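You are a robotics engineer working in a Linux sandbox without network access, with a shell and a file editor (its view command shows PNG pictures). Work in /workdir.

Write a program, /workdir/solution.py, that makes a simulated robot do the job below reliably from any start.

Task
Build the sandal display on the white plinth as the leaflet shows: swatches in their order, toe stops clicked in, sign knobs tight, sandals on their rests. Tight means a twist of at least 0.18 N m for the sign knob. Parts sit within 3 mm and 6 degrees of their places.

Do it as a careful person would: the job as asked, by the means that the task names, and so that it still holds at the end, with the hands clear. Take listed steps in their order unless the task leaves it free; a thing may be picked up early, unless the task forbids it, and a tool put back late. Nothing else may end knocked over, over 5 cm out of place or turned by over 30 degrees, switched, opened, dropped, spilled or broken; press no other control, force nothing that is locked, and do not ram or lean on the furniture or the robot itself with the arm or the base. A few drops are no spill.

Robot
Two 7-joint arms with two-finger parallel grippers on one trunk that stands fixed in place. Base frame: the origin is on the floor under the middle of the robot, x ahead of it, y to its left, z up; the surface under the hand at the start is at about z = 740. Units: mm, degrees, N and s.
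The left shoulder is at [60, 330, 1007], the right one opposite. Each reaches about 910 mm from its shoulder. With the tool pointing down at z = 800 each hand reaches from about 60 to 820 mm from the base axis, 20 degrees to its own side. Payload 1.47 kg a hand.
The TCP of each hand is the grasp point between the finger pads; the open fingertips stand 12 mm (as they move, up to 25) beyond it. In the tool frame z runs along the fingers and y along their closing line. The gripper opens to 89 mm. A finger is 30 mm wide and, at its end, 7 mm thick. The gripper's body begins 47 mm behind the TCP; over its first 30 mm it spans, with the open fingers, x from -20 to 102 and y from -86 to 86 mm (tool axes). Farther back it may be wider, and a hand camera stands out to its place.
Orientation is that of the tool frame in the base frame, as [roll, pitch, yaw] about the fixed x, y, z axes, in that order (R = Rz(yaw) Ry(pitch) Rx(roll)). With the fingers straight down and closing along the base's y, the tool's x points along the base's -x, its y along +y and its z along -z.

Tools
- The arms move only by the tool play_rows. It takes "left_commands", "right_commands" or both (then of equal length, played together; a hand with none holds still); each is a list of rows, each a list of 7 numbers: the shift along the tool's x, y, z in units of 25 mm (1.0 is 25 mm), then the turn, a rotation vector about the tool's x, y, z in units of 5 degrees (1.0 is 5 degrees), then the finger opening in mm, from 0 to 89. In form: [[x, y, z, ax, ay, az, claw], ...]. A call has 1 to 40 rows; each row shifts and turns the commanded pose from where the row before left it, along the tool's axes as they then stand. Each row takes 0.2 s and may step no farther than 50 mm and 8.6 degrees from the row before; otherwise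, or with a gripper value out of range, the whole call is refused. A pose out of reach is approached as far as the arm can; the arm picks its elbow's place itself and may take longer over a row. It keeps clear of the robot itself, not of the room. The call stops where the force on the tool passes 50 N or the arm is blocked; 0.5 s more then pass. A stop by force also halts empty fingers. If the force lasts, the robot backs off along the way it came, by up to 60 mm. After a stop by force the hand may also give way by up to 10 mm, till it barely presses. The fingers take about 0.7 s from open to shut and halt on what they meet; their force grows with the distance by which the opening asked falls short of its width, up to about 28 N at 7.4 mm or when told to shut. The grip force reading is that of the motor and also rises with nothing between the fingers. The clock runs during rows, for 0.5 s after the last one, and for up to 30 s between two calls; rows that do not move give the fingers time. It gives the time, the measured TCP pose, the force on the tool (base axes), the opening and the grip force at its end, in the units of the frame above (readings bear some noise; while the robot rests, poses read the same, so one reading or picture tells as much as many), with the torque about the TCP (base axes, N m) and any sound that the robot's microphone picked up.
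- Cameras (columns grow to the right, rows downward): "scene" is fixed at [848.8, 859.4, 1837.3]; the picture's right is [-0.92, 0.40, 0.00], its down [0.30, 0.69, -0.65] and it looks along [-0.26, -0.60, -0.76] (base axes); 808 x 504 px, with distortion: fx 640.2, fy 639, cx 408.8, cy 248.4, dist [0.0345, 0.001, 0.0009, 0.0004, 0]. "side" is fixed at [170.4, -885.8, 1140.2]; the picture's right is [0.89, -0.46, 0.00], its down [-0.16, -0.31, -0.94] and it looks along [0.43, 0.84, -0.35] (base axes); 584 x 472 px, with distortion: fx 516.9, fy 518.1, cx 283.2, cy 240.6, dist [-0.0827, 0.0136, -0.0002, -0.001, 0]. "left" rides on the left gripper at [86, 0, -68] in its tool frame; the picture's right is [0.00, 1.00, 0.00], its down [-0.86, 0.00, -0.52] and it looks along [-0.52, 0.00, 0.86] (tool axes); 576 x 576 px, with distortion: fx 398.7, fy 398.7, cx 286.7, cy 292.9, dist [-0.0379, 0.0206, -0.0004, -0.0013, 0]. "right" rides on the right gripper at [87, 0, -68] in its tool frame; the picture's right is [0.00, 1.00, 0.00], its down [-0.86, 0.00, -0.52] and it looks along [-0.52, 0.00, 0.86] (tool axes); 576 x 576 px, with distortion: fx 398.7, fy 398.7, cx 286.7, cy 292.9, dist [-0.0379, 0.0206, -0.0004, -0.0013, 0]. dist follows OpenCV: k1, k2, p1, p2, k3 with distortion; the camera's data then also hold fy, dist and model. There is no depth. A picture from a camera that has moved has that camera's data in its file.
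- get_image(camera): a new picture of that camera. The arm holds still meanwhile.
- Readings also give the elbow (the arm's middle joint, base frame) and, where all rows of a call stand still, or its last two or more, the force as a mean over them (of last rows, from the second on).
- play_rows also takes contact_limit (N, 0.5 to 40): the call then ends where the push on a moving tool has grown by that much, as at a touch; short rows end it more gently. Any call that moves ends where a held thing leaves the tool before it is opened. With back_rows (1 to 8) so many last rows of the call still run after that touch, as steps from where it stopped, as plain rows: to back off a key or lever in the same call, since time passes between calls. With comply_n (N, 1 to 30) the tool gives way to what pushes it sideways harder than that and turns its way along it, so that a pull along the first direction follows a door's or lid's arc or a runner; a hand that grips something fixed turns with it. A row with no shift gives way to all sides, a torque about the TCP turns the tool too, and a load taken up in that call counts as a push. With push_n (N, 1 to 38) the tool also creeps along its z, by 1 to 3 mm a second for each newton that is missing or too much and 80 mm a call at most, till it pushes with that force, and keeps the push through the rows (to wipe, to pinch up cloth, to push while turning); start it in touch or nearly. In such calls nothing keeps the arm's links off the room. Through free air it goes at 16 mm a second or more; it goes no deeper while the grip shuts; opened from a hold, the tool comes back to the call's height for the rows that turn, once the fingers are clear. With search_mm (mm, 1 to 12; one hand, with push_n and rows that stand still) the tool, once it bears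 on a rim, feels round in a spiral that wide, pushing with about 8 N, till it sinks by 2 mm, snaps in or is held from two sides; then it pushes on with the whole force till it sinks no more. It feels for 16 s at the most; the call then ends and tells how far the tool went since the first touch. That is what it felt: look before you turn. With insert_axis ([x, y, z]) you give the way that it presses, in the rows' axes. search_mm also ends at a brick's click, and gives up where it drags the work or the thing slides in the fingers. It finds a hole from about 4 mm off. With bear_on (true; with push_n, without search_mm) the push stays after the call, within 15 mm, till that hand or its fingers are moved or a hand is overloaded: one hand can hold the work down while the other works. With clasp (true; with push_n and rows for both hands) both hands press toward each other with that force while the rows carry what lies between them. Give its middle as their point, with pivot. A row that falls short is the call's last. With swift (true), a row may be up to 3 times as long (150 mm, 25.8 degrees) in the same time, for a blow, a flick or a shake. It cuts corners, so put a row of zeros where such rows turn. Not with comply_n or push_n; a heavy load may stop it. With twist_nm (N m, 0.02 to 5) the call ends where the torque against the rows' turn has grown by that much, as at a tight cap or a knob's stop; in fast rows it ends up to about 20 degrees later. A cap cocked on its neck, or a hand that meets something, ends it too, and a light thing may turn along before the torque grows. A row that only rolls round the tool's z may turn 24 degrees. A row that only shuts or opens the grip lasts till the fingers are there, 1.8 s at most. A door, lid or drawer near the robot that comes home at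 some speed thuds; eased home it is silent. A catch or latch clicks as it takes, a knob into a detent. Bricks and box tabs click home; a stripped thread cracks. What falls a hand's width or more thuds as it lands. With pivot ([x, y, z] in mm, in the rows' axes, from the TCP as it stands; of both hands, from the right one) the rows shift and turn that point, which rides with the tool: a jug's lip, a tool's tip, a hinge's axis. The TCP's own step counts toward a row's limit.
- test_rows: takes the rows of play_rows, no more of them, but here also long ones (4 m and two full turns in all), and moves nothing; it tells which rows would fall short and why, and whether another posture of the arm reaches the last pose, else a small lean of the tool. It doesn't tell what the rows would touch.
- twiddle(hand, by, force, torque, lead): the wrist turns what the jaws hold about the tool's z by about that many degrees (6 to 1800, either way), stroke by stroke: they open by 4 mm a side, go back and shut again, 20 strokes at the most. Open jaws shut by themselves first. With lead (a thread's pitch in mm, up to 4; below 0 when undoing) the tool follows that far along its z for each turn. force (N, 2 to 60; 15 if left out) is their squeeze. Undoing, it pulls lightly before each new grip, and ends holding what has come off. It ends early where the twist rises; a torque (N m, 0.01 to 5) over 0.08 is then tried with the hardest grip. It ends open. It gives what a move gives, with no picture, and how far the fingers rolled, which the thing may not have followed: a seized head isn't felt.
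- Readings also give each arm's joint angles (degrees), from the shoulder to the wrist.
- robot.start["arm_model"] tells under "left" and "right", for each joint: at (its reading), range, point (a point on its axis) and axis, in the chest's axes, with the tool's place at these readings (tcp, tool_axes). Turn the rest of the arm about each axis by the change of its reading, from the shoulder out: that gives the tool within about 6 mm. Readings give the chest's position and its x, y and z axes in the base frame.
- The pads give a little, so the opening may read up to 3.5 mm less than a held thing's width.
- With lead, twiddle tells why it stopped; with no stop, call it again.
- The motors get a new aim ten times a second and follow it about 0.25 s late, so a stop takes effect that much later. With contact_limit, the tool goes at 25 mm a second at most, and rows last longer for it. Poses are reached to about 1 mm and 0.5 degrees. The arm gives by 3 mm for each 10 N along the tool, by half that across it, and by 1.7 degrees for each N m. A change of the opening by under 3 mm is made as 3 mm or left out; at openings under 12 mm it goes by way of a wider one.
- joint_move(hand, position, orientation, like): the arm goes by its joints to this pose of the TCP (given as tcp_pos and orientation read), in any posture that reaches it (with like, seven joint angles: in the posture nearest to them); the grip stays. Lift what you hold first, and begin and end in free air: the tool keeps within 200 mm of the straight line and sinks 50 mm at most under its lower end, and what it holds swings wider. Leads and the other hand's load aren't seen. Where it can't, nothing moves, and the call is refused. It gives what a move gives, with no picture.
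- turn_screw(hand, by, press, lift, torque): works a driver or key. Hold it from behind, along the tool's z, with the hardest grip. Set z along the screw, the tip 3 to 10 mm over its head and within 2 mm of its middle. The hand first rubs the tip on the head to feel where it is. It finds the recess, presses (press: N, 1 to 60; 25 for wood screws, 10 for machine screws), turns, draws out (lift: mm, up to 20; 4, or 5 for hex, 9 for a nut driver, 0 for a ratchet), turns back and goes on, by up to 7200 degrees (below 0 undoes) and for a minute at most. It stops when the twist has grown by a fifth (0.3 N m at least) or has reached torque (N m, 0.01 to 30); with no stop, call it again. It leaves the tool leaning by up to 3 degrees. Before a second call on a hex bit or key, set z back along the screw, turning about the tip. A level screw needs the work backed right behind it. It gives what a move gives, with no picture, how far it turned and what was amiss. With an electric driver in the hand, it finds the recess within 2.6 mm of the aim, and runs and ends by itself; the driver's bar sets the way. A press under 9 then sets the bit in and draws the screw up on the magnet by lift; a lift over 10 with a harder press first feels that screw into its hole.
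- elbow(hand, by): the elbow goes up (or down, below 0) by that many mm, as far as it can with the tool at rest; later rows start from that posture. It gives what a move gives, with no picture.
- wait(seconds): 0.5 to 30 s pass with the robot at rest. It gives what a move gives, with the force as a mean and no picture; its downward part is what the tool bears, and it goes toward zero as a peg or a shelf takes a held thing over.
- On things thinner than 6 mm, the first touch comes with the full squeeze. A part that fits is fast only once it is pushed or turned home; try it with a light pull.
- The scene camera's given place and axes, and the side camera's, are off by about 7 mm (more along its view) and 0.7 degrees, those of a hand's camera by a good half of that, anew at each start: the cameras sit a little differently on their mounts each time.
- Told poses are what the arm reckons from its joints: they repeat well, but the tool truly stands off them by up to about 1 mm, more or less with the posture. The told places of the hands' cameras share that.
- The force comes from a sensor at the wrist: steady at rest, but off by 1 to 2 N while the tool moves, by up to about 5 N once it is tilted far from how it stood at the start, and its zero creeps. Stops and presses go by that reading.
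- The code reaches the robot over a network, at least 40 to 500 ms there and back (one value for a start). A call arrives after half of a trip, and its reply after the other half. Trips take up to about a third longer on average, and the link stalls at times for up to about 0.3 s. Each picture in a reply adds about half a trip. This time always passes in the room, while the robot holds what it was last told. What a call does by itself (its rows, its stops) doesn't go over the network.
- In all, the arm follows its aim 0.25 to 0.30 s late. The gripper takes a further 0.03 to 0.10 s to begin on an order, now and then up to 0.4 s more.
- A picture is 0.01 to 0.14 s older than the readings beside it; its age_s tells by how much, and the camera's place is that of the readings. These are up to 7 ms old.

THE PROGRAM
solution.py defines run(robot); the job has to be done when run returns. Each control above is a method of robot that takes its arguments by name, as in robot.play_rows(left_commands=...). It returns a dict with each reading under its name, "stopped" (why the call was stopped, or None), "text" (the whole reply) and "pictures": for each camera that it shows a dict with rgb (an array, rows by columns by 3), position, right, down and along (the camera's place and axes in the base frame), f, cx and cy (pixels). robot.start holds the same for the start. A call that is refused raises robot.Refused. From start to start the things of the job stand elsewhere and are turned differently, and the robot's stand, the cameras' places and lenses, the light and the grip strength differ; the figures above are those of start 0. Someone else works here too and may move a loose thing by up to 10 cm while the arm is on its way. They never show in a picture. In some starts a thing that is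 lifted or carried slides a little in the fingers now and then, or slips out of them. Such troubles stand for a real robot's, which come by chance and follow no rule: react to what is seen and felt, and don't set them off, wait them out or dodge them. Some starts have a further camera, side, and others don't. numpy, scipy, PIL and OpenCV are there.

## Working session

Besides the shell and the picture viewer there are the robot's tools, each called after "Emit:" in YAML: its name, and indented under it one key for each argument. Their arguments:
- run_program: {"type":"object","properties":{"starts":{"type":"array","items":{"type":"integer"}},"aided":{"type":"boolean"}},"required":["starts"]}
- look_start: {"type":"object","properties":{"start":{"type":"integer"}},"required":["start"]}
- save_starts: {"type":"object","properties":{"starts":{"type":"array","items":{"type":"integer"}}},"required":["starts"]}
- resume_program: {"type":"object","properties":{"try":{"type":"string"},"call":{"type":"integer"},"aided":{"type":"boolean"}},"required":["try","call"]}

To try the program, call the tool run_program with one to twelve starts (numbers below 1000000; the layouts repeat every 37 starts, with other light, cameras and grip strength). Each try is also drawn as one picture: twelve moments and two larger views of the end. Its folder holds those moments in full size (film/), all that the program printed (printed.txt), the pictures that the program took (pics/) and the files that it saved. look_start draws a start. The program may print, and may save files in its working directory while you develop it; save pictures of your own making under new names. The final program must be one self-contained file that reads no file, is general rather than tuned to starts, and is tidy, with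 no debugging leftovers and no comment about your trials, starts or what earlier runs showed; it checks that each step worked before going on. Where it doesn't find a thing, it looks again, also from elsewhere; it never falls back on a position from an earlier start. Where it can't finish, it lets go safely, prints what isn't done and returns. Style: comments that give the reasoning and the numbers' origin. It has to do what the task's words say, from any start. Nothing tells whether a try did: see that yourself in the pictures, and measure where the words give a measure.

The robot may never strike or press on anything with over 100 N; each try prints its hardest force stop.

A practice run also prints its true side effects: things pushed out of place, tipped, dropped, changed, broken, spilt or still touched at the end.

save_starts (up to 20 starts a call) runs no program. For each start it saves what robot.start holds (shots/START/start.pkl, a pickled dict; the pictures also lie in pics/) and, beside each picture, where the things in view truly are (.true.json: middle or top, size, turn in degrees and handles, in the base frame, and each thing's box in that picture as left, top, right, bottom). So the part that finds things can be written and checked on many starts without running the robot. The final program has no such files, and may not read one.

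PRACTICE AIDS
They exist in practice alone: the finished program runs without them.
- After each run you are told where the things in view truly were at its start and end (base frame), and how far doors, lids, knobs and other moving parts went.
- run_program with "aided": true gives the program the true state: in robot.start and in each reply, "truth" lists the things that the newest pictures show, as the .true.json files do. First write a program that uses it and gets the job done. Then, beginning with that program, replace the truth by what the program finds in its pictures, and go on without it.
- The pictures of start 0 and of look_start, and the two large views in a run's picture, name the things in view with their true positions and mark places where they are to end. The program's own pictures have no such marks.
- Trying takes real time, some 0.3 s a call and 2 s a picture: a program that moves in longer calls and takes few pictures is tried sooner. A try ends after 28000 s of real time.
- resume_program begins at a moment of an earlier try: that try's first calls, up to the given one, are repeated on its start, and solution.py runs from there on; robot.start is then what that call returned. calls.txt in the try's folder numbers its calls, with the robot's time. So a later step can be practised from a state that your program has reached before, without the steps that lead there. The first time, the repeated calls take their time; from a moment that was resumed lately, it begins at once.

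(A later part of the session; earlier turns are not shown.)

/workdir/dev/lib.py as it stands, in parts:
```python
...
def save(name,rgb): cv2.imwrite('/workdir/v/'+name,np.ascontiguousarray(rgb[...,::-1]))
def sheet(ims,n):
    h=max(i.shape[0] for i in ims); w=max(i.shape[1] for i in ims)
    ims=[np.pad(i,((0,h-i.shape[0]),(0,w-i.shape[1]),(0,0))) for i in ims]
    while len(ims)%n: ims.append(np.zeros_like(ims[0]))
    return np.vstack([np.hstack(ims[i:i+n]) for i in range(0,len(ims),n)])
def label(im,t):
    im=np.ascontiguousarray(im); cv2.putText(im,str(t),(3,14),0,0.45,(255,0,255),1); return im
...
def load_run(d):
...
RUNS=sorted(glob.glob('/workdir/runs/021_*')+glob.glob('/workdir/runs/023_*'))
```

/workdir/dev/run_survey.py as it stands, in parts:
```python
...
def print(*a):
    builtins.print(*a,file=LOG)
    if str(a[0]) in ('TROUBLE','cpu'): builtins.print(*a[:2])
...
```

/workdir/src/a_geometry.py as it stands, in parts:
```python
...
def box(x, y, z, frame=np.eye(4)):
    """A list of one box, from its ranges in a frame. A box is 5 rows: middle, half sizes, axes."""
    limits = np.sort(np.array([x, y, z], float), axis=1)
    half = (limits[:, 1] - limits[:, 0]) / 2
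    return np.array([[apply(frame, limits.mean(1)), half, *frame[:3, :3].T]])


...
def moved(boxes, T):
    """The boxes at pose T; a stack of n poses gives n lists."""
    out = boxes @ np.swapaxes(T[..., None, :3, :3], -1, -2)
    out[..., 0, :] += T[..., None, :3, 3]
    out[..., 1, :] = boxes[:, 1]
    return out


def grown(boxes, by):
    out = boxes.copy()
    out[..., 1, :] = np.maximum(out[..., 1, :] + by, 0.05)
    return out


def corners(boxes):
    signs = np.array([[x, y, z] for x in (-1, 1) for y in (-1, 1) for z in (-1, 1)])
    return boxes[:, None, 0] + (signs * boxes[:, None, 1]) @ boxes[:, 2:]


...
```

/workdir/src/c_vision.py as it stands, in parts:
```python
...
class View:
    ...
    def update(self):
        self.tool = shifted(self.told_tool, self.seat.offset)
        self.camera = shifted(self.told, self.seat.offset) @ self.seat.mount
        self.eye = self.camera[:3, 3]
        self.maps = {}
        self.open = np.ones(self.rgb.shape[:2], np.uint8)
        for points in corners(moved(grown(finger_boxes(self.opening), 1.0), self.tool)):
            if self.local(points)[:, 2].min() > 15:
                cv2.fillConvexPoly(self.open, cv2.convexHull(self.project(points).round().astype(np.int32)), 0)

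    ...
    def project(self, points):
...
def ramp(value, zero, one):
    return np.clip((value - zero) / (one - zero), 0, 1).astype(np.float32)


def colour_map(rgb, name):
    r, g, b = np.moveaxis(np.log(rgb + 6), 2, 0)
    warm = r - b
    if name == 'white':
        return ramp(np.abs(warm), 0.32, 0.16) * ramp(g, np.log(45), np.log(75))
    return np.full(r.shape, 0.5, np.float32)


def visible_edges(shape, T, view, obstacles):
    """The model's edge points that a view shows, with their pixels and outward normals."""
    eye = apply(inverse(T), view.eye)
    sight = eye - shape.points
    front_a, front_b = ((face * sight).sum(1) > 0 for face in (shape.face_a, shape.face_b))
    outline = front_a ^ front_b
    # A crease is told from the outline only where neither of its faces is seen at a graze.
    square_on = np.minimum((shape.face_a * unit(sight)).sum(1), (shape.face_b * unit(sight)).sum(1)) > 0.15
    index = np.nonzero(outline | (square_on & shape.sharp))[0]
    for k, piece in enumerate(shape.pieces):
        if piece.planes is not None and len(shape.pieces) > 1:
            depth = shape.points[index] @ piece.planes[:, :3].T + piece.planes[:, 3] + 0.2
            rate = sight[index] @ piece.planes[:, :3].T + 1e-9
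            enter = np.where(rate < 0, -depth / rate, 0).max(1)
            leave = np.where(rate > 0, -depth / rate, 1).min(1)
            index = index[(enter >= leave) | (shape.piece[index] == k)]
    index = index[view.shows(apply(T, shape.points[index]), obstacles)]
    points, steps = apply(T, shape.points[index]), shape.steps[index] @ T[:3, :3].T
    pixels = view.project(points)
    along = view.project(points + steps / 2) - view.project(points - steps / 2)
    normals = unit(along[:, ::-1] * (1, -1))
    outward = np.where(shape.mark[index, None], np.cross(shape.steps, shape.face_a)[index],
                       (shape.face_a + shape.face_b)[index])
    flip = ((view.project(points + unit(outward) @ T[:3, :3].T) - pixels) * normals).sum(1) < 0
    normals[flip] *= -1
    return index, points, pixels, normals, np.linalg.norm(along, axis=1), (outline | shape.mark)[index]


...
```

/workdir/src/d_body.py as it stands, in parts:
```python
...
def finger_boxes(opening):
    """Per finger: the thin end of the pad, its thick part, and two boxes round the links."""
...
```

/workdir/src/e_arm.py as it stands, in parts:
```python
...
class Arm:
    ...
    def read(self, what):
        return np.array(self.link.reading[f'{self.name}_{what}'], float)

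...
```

View /workdir/v/a.png

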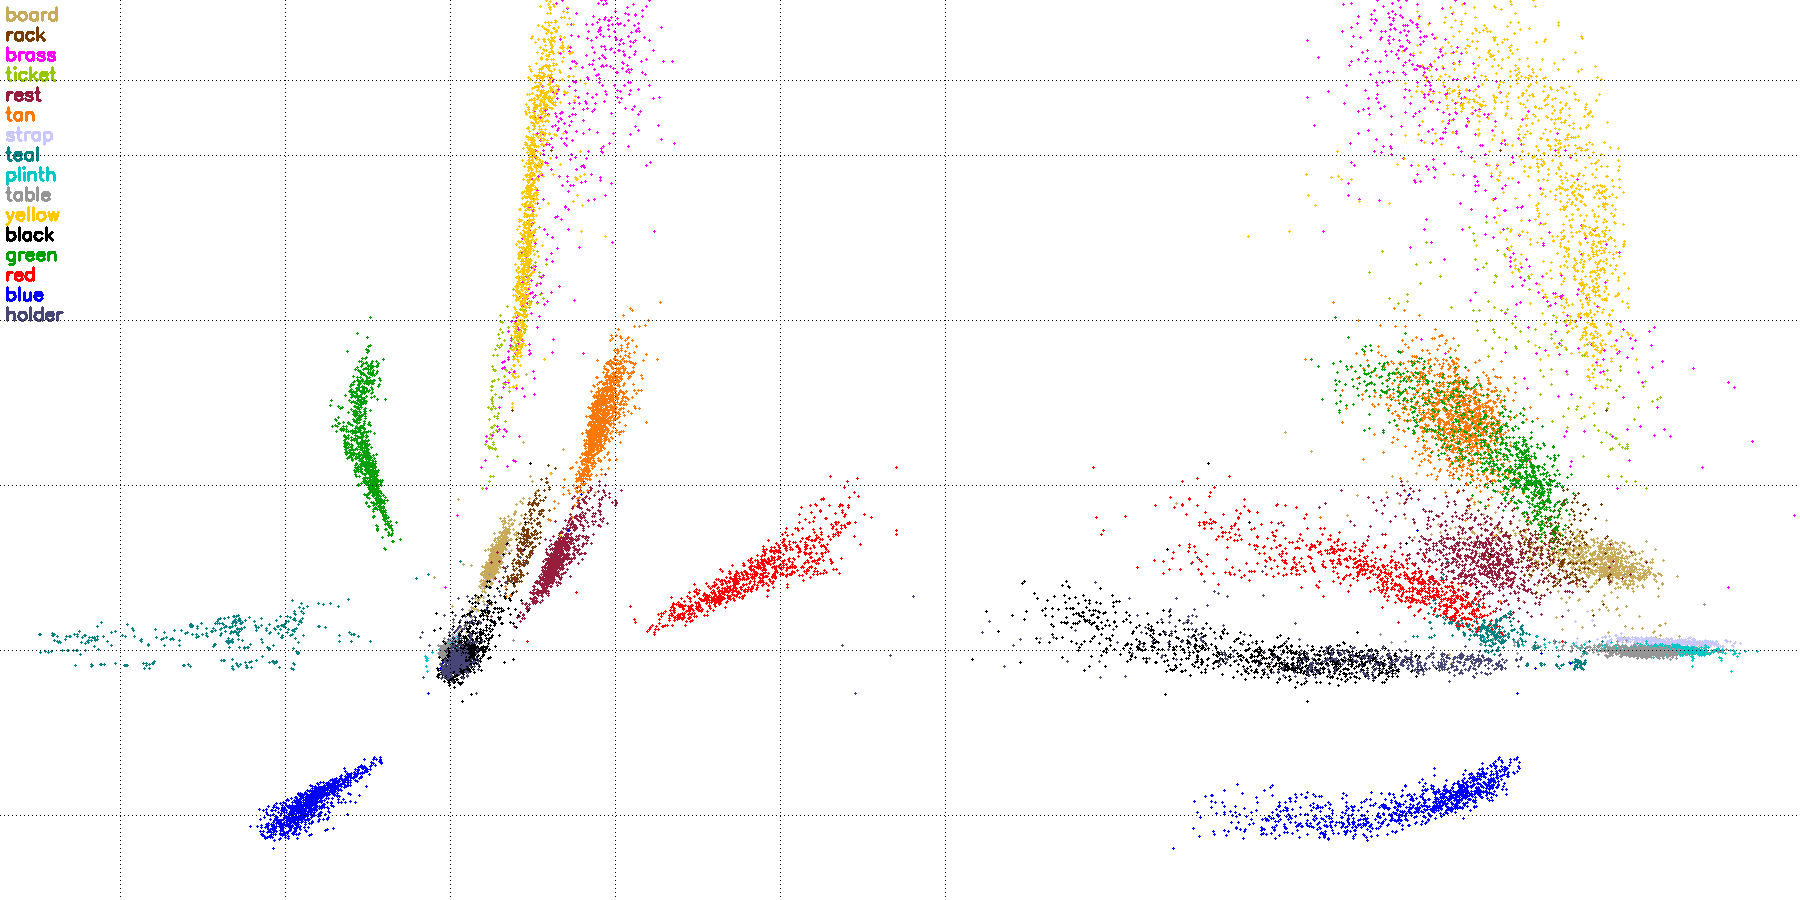

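```bash
cd /workdir; python - <<'E'
p='src/c_vision.py'; s=open(p).read()
a=s.index('def colour_map('); b=s.index('def visible_edges(')
s=s[:a]+'''def colour_map(rgb, name):
    """The kit's colours lie well apart in u = log(r/g) and w = log(g/b), whatever the exposure.

    The board is at (0.13, 0.26), the racks at (0.23, 0.32), table and plinth at (0, 0)."""
    r, g, b = np.moveaxis(np.log(rgb + 6), 2, 0)
    u, w = r - g, g - b
    if name in ('black', 'white'):
        small = cv2.medianBlur(cv2.resize(g, None, fx=0.125, fy=0.125, interpolation=cv2.INTER_AREA), 3)
        bright = cv2.resize(cv2.blur(cv2.dilate(small, np.ones((17, 17))), (9, 9)), g.shape[::-1])
        if name == 'white':
            return ramp(np.abs(u + w), 0.3, 0.14) * ramp(np.abs(u), 0.16, 0.08) * ramp(g - bright, -1.2, -0.8)
        tint = 0.22 * ramp(g - bright, -1.0, -2.0)           # dark faces take on the board's colour
        return (ramp(g - bright, -0.3, -0.65) * ramp(np.abs(u + w) - 1.5 * tint, 0.3, 0.16)
                * ramp(np.abs(u) - tint, 0.2, 0.1))
    return {'blue': lambda: ramp(w, -0.13, -0.26) * ramp(u, 0.0, -0.12),
            'teal': lambda: ramp(u, -0.12, -0.28) * ramp(np.abs(w), 0.32, 0.2),
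            'green': lambda: ramp(u, 0.0, -0.12) * ramp(w, 0.18, 0.3),
            'red': lambda: ramp(u - w, 0.18, 0.36),
            'yellow': lambda: ramp(w - 2.2 * u, -0.05, 0.2) * ramp(w, 0.42, 0.65) * ramp(u, -0.02, 0.06),
            'brass': lambda: ramp(w - 1.7 * u, 0.05, 0.3) * ramp(w, 0.42, 0.7) * ramp(u, -0.02, 0.06),
            'tan': lambda: ramp(u, 0.27, 0.37) * ramp(w - u, -0.02, 0.1) * ramp(w - 2 * u, 0.15, 0.0),
            'brown': lambda: ramp(u - 0.5 * w, 0.09, 0.15) * ramp(w - u, 0.18, 0.06) * ramp(u - w, 0.36, 0.22),
            }[name]()


'''+s[b:]
s=s.replace('''        for points in corners(moved(grown(finger_boxes(self.opening), 1.0), self.tool)):''','''        palm = box((-24, 24), (-53, 53), (-56, -46))
        for points in corners(moved(grown(np.vstack([finger_boxes(self.opening), palm]), 1.0), self.tool)):''')
open(p,'w').write(s)
E
cat > /tmp/a.py <<'E'
exec(open('/workdir/dev/lib.py').read())
ims=[]
for d in RUNS:
    kit,V,T=load_run(d)
    for t in T:
        if 'swatch' in t['name'] and t['tilt']>80:
            for v in V:
                if getattr(v,'target','')==t['name']:
                    u=v.project(t['centre']).astype(int); im=v.rgb[u[1]-50:u[1]+50,u[0]-50:u[0]+50]
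                    im=((im/im.max())**0.65*255).astype(np.uint8)
                    ims.append(label(cv2.resize(im,(300,300),interpolation=cv2.INTER_CUBIC),d[-7:]))
print(len(ims)); save('a.png',sheet(ims[:18],6))
E
python /tmp/a.py
```

```text
18
```

View /workdir/v/a.png

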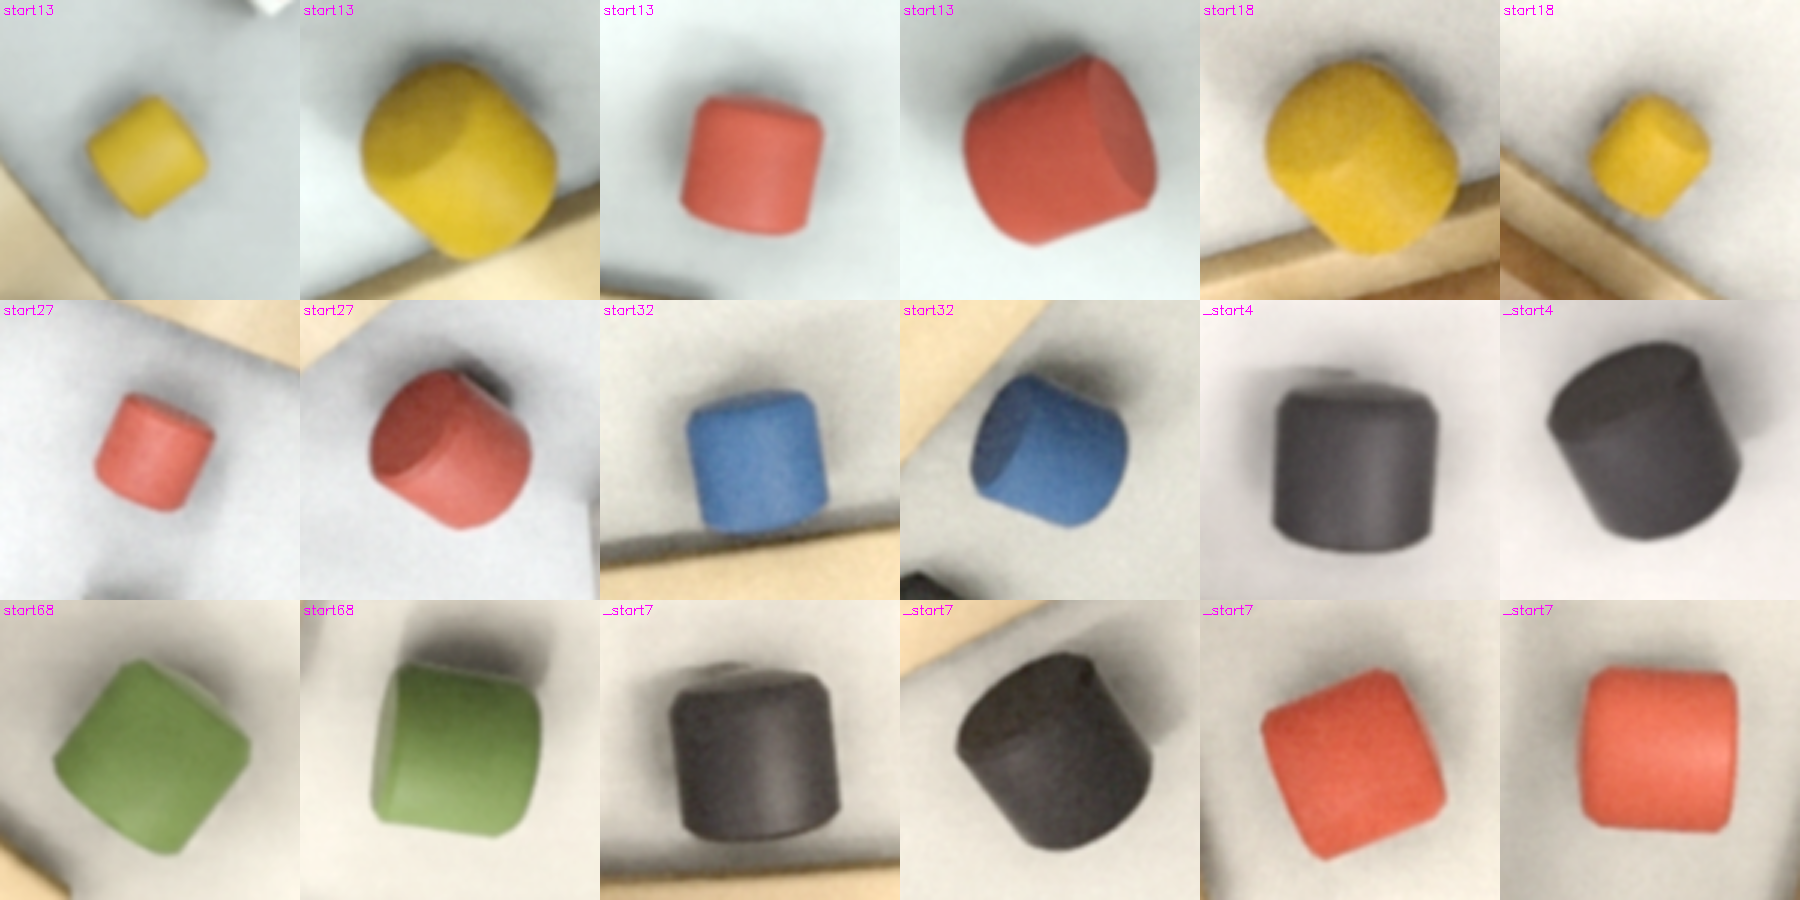

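```bash
cd /workdir; ls; wc -l src/* dev/*; cat mk.sh; cat src/a_geometry.py src/b_models.py
```

```text
__pycache__
dev
mk.sh
pics
runs
shots
solution.py
src
start0
v
  148 src/a_geometry.py
  198 src/b_models.py
  318 src/c_vision.py
   85 src/d_body.py
  227 src/e_arm.py
  162 src/f_bench.py
   36 dev/ba.py
   20 dev/exp.py
   40 dev/geo.py
   39 dev/lib.py
   31 dev/meas.py
   78 dev/mini.py
   34 dev/run_survey.py
 1416 total
#!/bin/bash
# mk.sh [extra dev file]: build solution.py
cd /workdir; cat src/[a-y]_*.py ${1:-src/z_run.py} > solution.py; python -m py_compile solution.py && wc -l solution.py
import time

import cv2
import numpy as np
from scipy.spatial import ConvexHull
from scipy.spatial.transform import Rotation

# ----------------------------------------------------------------------------------------------
# Geometry. Poses are 4x4 matrices in mm; most helpers also take stacks of them.
# ----------------------------------------------------------------------------------------------

X, Y, Z = np.eye(3)


def unit(v):
    v = np.asarray(v, float)
    return v / np.maximum(np.linalg.norm(v, axis=-1, keepdims=True), 1e-9)


def wrap(degrees):
    return (degrees + 180.0) % 360.0 - 180.0


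def angle(a, b):
    return np.degrees(np.arccos(np.clip((unit(a) * unit(b)).sum(-1), -1, 1)))


def spin(vector):
    """Rotation matrix of a rotation vector in degrees."""
    return Rotation.from_rotvec(np.asarray(vector, float), degrees=True).as_matrix()


def spin_of(R):
    return Rotation.from_matrix(R).as_rotvec(degrees=True)


def pose(p=(0, 0, 0), R=np.eye(3)):
    p, R = np.asarray(p, float), np.asarray(R, float)
    T = np.zeros(np.broadcast_shapes(p.shape[:-1], R.shape[:-2]) + (4, 4))
    T[..., :3, :3], T[..., :3, 3], T[..., 3, 3] = R, p, 1
    return T


def inverse(T):
    return np.linalg.inv(T)


def apply(T, points):
    return np.asarray(points, float) @ T[:3, :3].T + T[:3, 3]


def shifted(T, by):
    return pose(T[..., :3, 3] + by, T[..., :3, :3])


def turned(T, R, about):
    """T after the rotation R about a point, both given in the base frame."""
    return pose(about + R @ (T[:3, 3] - about), R @ T[:3, :3])


def swing(a, b):
    """Rotation vector of the shortest turn that takes direction a to direction b."""
    return unit(np.cross(a, b)) * np.asarray(angle(a, b))[..., None]


def yaw_of(T):
    return np.degrees(np.arctan2(T[..., 1, 0], T[..., 0, 0]))


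def box(x, y, z, frame=np.eye(4)):
    """A list of one box, from its ranges in a frame. A box is 5 rows: middle, half sizes, axes."""
    limits = np.sort(np.array([x, y, z], float), axis=1)
    half = (limits[:, 1] - limits[:, 0]) / 2
    return np.array([[apply(frame, limits.mean(1)), half, *frame[:3, :3].T]])


def drum(radius, z):
    """Four boxes whose union is the octagon round an upright cylinder."""
    side = radius * np.tan(np.pi / 8)
    return np.vstack([box((-radius, radius), (-side, side), z, pose(R=spin(Z * a)))
                      for a in (0, 45, 90, 135)])


def moved(boxes, T):
    """The boxes at pose T; a stack of n poses gives n lists."""
    out = boxes @ np.swapaxes(T[..., None, :3, :3], -1, -2)
    out[..., 0, :] += T[..., None, :3, 3]
    out[..., 1, :] = boxes[:, 1]
    return out


def grown(boxes, by):
    out = boxes.copy()
    out[..., 1, :] = np.maximum(out[..., 1, :] + by, 0.05)
    return out


def corners(boxes):
    signs = np.array([[x, y, z] for x in (-1, 1) for y in (-1, 1) for z in (-1, 1)])
    return boxes[:, None, 0] + (signs * boxes[:, None, 1]) @ boxes[:, 2:]


def box_gaps(a, b):
    """Gap between paired boxes by their 15 separating axes; below 0 they overlap."""
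    R = a[:, 2:] @ np.swapaxes(b[:, 2:], 1, 2)
    t = np.einsum('nij,nj->ni', a[:, 2:], b[:, 0] - a[:, 0])
    size, ha, hb = np.abs(R), a[:, 1], b[:, 1]
    faces_a = np.abs(t) - ha - np.einsum('nij,nj->ni', size, hb)
    faces_b = np.abs(np.einsum('nij,ni->nj', R, t)) - hb - np.einsum('nij,ni->nj', size, ha)
    i, j = [1, 2, 0], [2, 0, 1]
    edges = (np.abs(t[:, j, None] * R[:, i] - t[:, i, None] * R[:, j])
             - ha[:, i, None] * size[:, j] - ha[:, j, None] * size[:, i]
             - hb[:, None, i] * size[:, :, j] - hb[:, None, j] * size[:, :, i])
    sine = np.sqrt(np.maximum(1 - R * R, 1e-9))
    edges = np.where(sine > 0.05, edges / sine, -np.inf)
    return np.maximum(np.maximum(faces_a.max(1), faces_b.max(1)), edges.max((1, 2)))


def clearance(movers, obstacles, cap=25.0):
    """For each of n lists of boxes, its least gap to the obstacles, counted up to cap."""
    out = np.full(len(movers), float(cap))
    if not len(movers) or not len(obstacles):
        return out
    flat = movers.reshape(-1, 5, 3)
    span, reach = (np.einsum('ni,nij->nj', b[:, 1], np.abs(b[:, 2:])) for b in (flat, obstacles))
    near = np.ones((len(flat), len(obstacles)), bool)
    for k in range(3):
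        near &= np.abs(flat[:, None, 0, k] - obstacles[:, 0, k]) < span[:, None, k] + reach[:, k] + cap
    i, j = np.nonzero(near)
    for at in range(0, len(i), 50000):
        part = slice(at, at + 50000)
        np.minimum.at(out, i[part] // movers.shape[1], box_gaps(flat[i[part]], obstacles[j[part]]))
    return out


def ray_lengths(origins, directions, boxes):
    """How many times its direction vector each ray runs till it meets a box (inf if never)."""
    if not len(boxes):
        return np.full(len(directions), np.inf)
    axes = boxes[:, 2:].reshape(-1, 3).T
    start = (np.atleast_2d(origins) @ axes).reshape(-1, len(boxes), 3)
    start = start - np.einsum('kij,kj->ki', boxes[:, 2:], boxes[:, 0])
    step = (directions @ axes).reshape(-1, len(boxes), 3)
    step = np.where(np.abs(step) < 1e-9, 1e-9, step)
    middle, half = -start / step, boxes[:, 1] / np.abs(step)
    enter, leave = (middle - half).max(2), (middle + half).min(2)
    return np.where((enter < leave) & (leave > 0), np.maximum(enter, 0), np.inf).min(1)

# ----------------------------------------------------------------------------------------------
# Models of the kit. All sizes are the parts' own, measured in close-up pictures and by touch.
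# A part's frame has its origin in the middle of its foot and z up, as it sits in the display.
# ----------------------------------------------------------------------------------------------


def ring(radius, z, at=(0, 0), count=24):
    a = np.arange(count) * 2 * np.pi / count
    return np.c_[at[0] + radius * np.cos(a), at[1] + radius * np.sin(a), np.full(count, z)]


def oblong(x, y, z, at=(0, 0)):
    """The corners, counter-clockwise, of a level rectangle with the half sizes x and y."""
    return np.array([[at[0] + i * x, at[1] + j * y, z] for i, j in ((1, -1), (1, 1), (-1, 1), (-1, -1))])


class Solid:
    """A body stretched over a stack of outlines, as edges with the faces to either side."""

    def __init__(self, outlines, colour=None, convex=True):
        v = np.array(outlines, float)
        after = np.roll(v, -1, axis=1)
        side = unit(np.cross(after[1:] - v[:-1], v[1:] - after[:-1]))
        caps = [np.tile(unit(np.cross(v[k], after[k]).sum(0)) * sign, (1, v.shape[1], 1))
                for k, sign in ((0, -1), (-1, 1))]
        faces = np.vstack([caps[0], side, caps[1]])
        groups = ((v, v[:-1]), (after, v[1:]), (faces[:-1], side), (faces[1:], np.roll(side, 1, axis=1)))
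        self.start, self.end, self.face_a, self.face_b = (np.vstack(g).reshape(-1, 3) for g in groups)
        self.sharp = angle(self.face_a, self.face_b) > 50
        self.colour, self.hole = colour, False
        self.planes = np.unique(ConvexHull(v.reshape(-1, 3)).equations.round(4), axis=0) if convex else None


class Mark:
    """An outline on a face, counter-clockwise as seen from outside: a hole's rim, for one."""

    def __init__(self, outline, colour=None):
        self.start = np.array(outline, float)
        self.end = np.roll(self.start, -1, axis=0)
        self.face_a = self.face_b = np.tile(unit(np.cross(self.start, self.end).sum(0)), (len(self.start), 1))
        self.sharp = np.ones(len(self.start), bool)
        self.colour, self.hole, self.planes = colour, colour is None, None


def turned_solid(profile, colour):
    return Solid([ring(radius, z) for radius, z in profile], colour)


def block(x, y, z, colour=None, at=(0, 0)):
    return Solid([oblong(x, y, z[0], at), oblong(x, y, z[1], at)], colour)


class Shape:
    """What the cameras match (points along the edges) and what the planner avoids (boxes)."""

    def __init__(self, pieces, boxes, spacing=2.5):
        self.pieces, self.boxes = pieces, boxes
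        rows = []
        for index, piece in enumerate(pieces):
            for a, b, *faces, sharp in zip(piece.start, piece.end, piece.face_a, piece.face_b, piece.sharp):
                count = max(1, round(np.linalg.norm(b - a) / spacing))
                rows += [[*(a + (b - a) * (k + 0.5) / count), *((b - a) / count), *faces[0], *faces[1],
                          sharp, piece.hole, index] for k in range(count)]
        rows = np.array(rows)
        self.points, self.steps, self.face_a, self.face_b = np.split(rows[:, :12], 4, axis=1)
        self.sharp, self.hole, self.piece = rows[:, 12] > 0, rows[:, 13] > 0, rows[:, 14].astype(int)
        self.mark = np.array([isinstance(piece, Mark) for piece in pieces])[self.piece]
        self.vertices = np.vstack([piece.start for piece in pieces])
        self.middle = (self.vertices.min(0) + self.vertices.max(0)) / 2
        self.size = np.ptp(self.vertices, axis=0)


# The kit's frame lies in the middle of the plinth's top, x away from the robot, y to its left.
BOARD_Z, TABLE_Z = -16.0, -25.0
BOARD_X, BOARD_Y = (-169.0, 189.0), (-439.0, 439.0)
WELLS = [(59.5 - 46 * k, 122.3) for k in range(5)]            # from far to near
RECESS = (-132.0, -114.0)
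POST_Y, POLE_X, POLE_Y = 50.0, 138.5, 118.0
RACK_Y, PEG_Y = 410.0, 325.0
SEAT_DEPTH = 8.0                                              # of the wells and the recess


def plinth_shape():
    pieces = [block(155, 145, (BOARD_Z, 0), 'white'), Mark(oblong(12.4, 25.4, 0, RECESS))]
    pieces += [Mark(ring(13.4, 0, well)) for well in WELLS]
    for side in (1, -1):
        pieces += [Mark(oblong(8.3, 8.3, 22.5, (0, side * POST_Y))),
                   Mark(oblong(6.3, 6.3, 27, (POLE_X, side * POLE_Y)))]
    return Shape(pieces, box((-155, 155), (-145, 145), (-40, 0)), spacing=4)


def fixture_boxes():
    """Table, board, plinth with its sockets, and the racks and stands that the parts come in."""
    boxes = [box((-600, 900), (-1200, 1200), (-100, TABLE_Z)), box(BOARD_X, BOARD_Y, (-40, BOARD_Z)),
             box((-155, 155), (-145, 145), (-40, 0)),
             box((143.5, 151), (240, 369), (-40, -2)), box((166, 173.5), (240, 369), (-40, -2)),
             box((-157, -133), (378, 436), (-40, -2))]
    for side in (1, -1):
        for x, y, half, top in ((0, POST_Y, 12, 22.5), (POLE_X, POLE_Y, 10, 27),
                                (-9.5, PEG_Y, 14, -4), (-9.5, PEG_Y, 4.5, 12)):
            boxes.append(box((x - half, x + half), (side * y - half, side * y + half), (-40, top)))
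        boxes.append(box((-59, 99), (side * RACK_Y - 16, side * RACK_Y + 16), (-40, 6)))
    return np.vstack(boxes)


def swatch_shape(colour, shoulder=3.0, chamfer=1.0, radius=13.0):
    profile = [(radius - chamfer, 0), (radius, chamfer), (radius, 24 - shoulder),
               (radius - 0.29 * shoulder, 24 - 0.29 * shoulder), (radius - shoulder, 24)]
    return Shape([turned_solid(profile, colour)], drum(13, (0, 24)))


def holder_shape():
    return Shape([block(12, 25, (0, 26), 'black'), Mark(oblong(1.3, 22.5, 26))],
                 box((-12, 12), (-25, 25), (0, 26)))


def ticket_shape():
    return Shape([block(1, 22, (0, 42), 'yellow')], box((-1, 1), (-22, 22), (0, 42)))


def post_shape(height):
    return Shape([block(8, 8, (0, height)), block(4.5, 4.5, (height, height + 18))],
                 np.vstack([box((-8, 8), (-8, 8), (0, height)), box((-4.5, 4.5), (-4.5, 4.5), (height, height + 18))]))


def pole_shape():
    rod = Solid([ring(2.5, z, count=12) for z in (134, 205)])
    return Shape([block(6, 6, (0, 134)), rod],
                 np.vstack([box((-6, 6), (-6, 6), (0, 134)), box((-2.5, 2.5), (-2.5, 2.5), (134, 205))]), spacing=4)


REST_SLOPE = 10.0
TOE_HOLE = np.array([-127.0, 0.0, 3.7])


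def rest_shape(slope=REST_SLOPE, middle=26.7, toe=TOE_HOLE[2], front=-140.0, back=100.0, half=27.0):
    """A plate with round ends that slopes down to a level toe; the origin is under its boss."""
    def lift(outline, by=0.0):
        height = np.maximum(middle + outline[:, 0] * np.tan(np.radians(slope)), toe) + by
        return np.c_[outline[:, :2], height]

    arc = np.radians(np.linspace(-90, 90, 13))
    arc = half * np.c_[np.cos(arc), np.sin(arc)]
    outline = np.vstack([arc + (back - half, 0), -arc + (front + half, 0)])
    plate = Solid([lift(outline, -8), lift(outline)], 'brown', convex=False)
    marks = [Mark(lift(oblong(5, 5, 0))), Mark(lift(ring(3.15, 0, TOE_HOLE, 12)))]
    boxes = [box((-118, 101), (-27, 27), (-8, 0), pose((0, 0, middle), spin(Y * -slope))),
             box((-140, -112), (-27, 27), (toe - 8, toe)), box((-12, 12), (-12, 12), (0, 22))]
    return Shape([plate] + marks, np.vstack(boxes), spacing=5)


def stop_shape():
    """The origin is at the shoulder, which comes to lie on the rest; the pin points down."""
    profile = [(6.35, 0), (6.35, 21.5), (5.6, 23.3), (4, 24)]
    return Shape([turned_solid(profile, 'brass'), turned_solid([(2.2, -8.5), (2.9, -6), (2.9, 0)], 'brass')],
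                 np.vstack([drum(6.35, (0, 24)), box((-3, 3), (-3, 3), (-8.5, 0))]), spacing=1.5)


def sign_shape():
    holes = [Mark(ring(3.5, 56, (0, side * POLE_Y), 12)) for side in (1, -1)]
    holes += [Mark(ring(3.5, 0, (0, side * POLE_Y), 12)[::-1]) for side in (1, -1)]
    return Shape([block(7, 132, (0, 56), 'teal')] + holes, box((-7, 7), (-132, 132), (0, 56)), spacing=5)


def knob_shape():
    pieces = [turned_solid([(13.4, 6), (13.4, 18)], 'black'), turned_solid([(7.5, 0), (7.5, 6)], 'black'),
              Mark(ring(3.15, 18, count=12)), Mark(ring(3.15, 0, count=12)[::-1])]
    return Shape(pieces, np.vstack([drum(13.4, (6, 18)), drum(7.5, (0, 6))]), spacing=2)


# The left sandal's insole, counter-clockwise from the toe's tip.
INSOLE = np.array([(-111.5, -9), (-108, -16), (-101, -23.5), (-91, -29.5), (-77, -34), (-61, -36), (-44, -35.5),
                   (-31, -32), (-16, -26.5), (-1, -23), (17, -20.5), (34, -22), (54, -24.5), (90, -24),
                   (101, -19), (108, -11), (112, -0.5), (107, 11), (99, 18), (87, 23), (49, 26.5), (14, 29.5),
                   (-1, 31.5), (-21, 34), (-41, 35), (-61, 33), (-76, 29), (-91, 21.5), (-101, 13), (-109, 1)])
# Its two straps: each edge as x at the inner foot, x at the outer foot, y of both feet, height.
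STRAPS = np.array([[(-73, -68, -36.5, 32, 33), (-42, -37, -36.5, 34.5, 40)],
                   [(-23, -21, -23.5, 33, 47), (11, 13, -22, 31.5, 51)]])


def sandal_shape(side, straps=STRAPS):
    """The sandal of the left rest (side 1) or its mirror image for the right one (side -1)."""
    def mirrored(outline):
        return (outline * (1, side, 1))[::side]

    def arch(x_in, x_out, y_in, y_out, height):
        a = np.radians(np.linspace(0, 180, 15))
        across = (1 + np.sign(np.cos(a)) * np.abs(np.cos(a)) ** 0.75) / 2
        return mirrored(np.c_[x_in + (x_out - x_in) * across, y_in + (y_out - y_in) * across,
                              14 + (height - 14) * np.abs(np.sin(a)) ** 0.75])

    pieces = [Mark(mirrored(np.c_[INSOLE, np.full(len(INSOLE), 14)]), 'tan')]
    pieces += [Solid([arch(*edge) for edge in strap], 'white') for strap in straps]
    boxes = [box(x, np.multiply(y, side), z) for x, y, z in (
        ((-115, -92), (-32, 23), (0, 14)), ((-92, -20), (-39, 39), (0, 14)), ((-20, 14), (-29, 36), (0, 14)),
        ((14, 115), (-27, 31), (0, 14)), ((-73, -37), (-37, 35), (14, 40)), ((-23, 13), (-24, 33), (14, 51)))]
    return Shape(pieces, np.vstack(boxes), spacing=4)
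```

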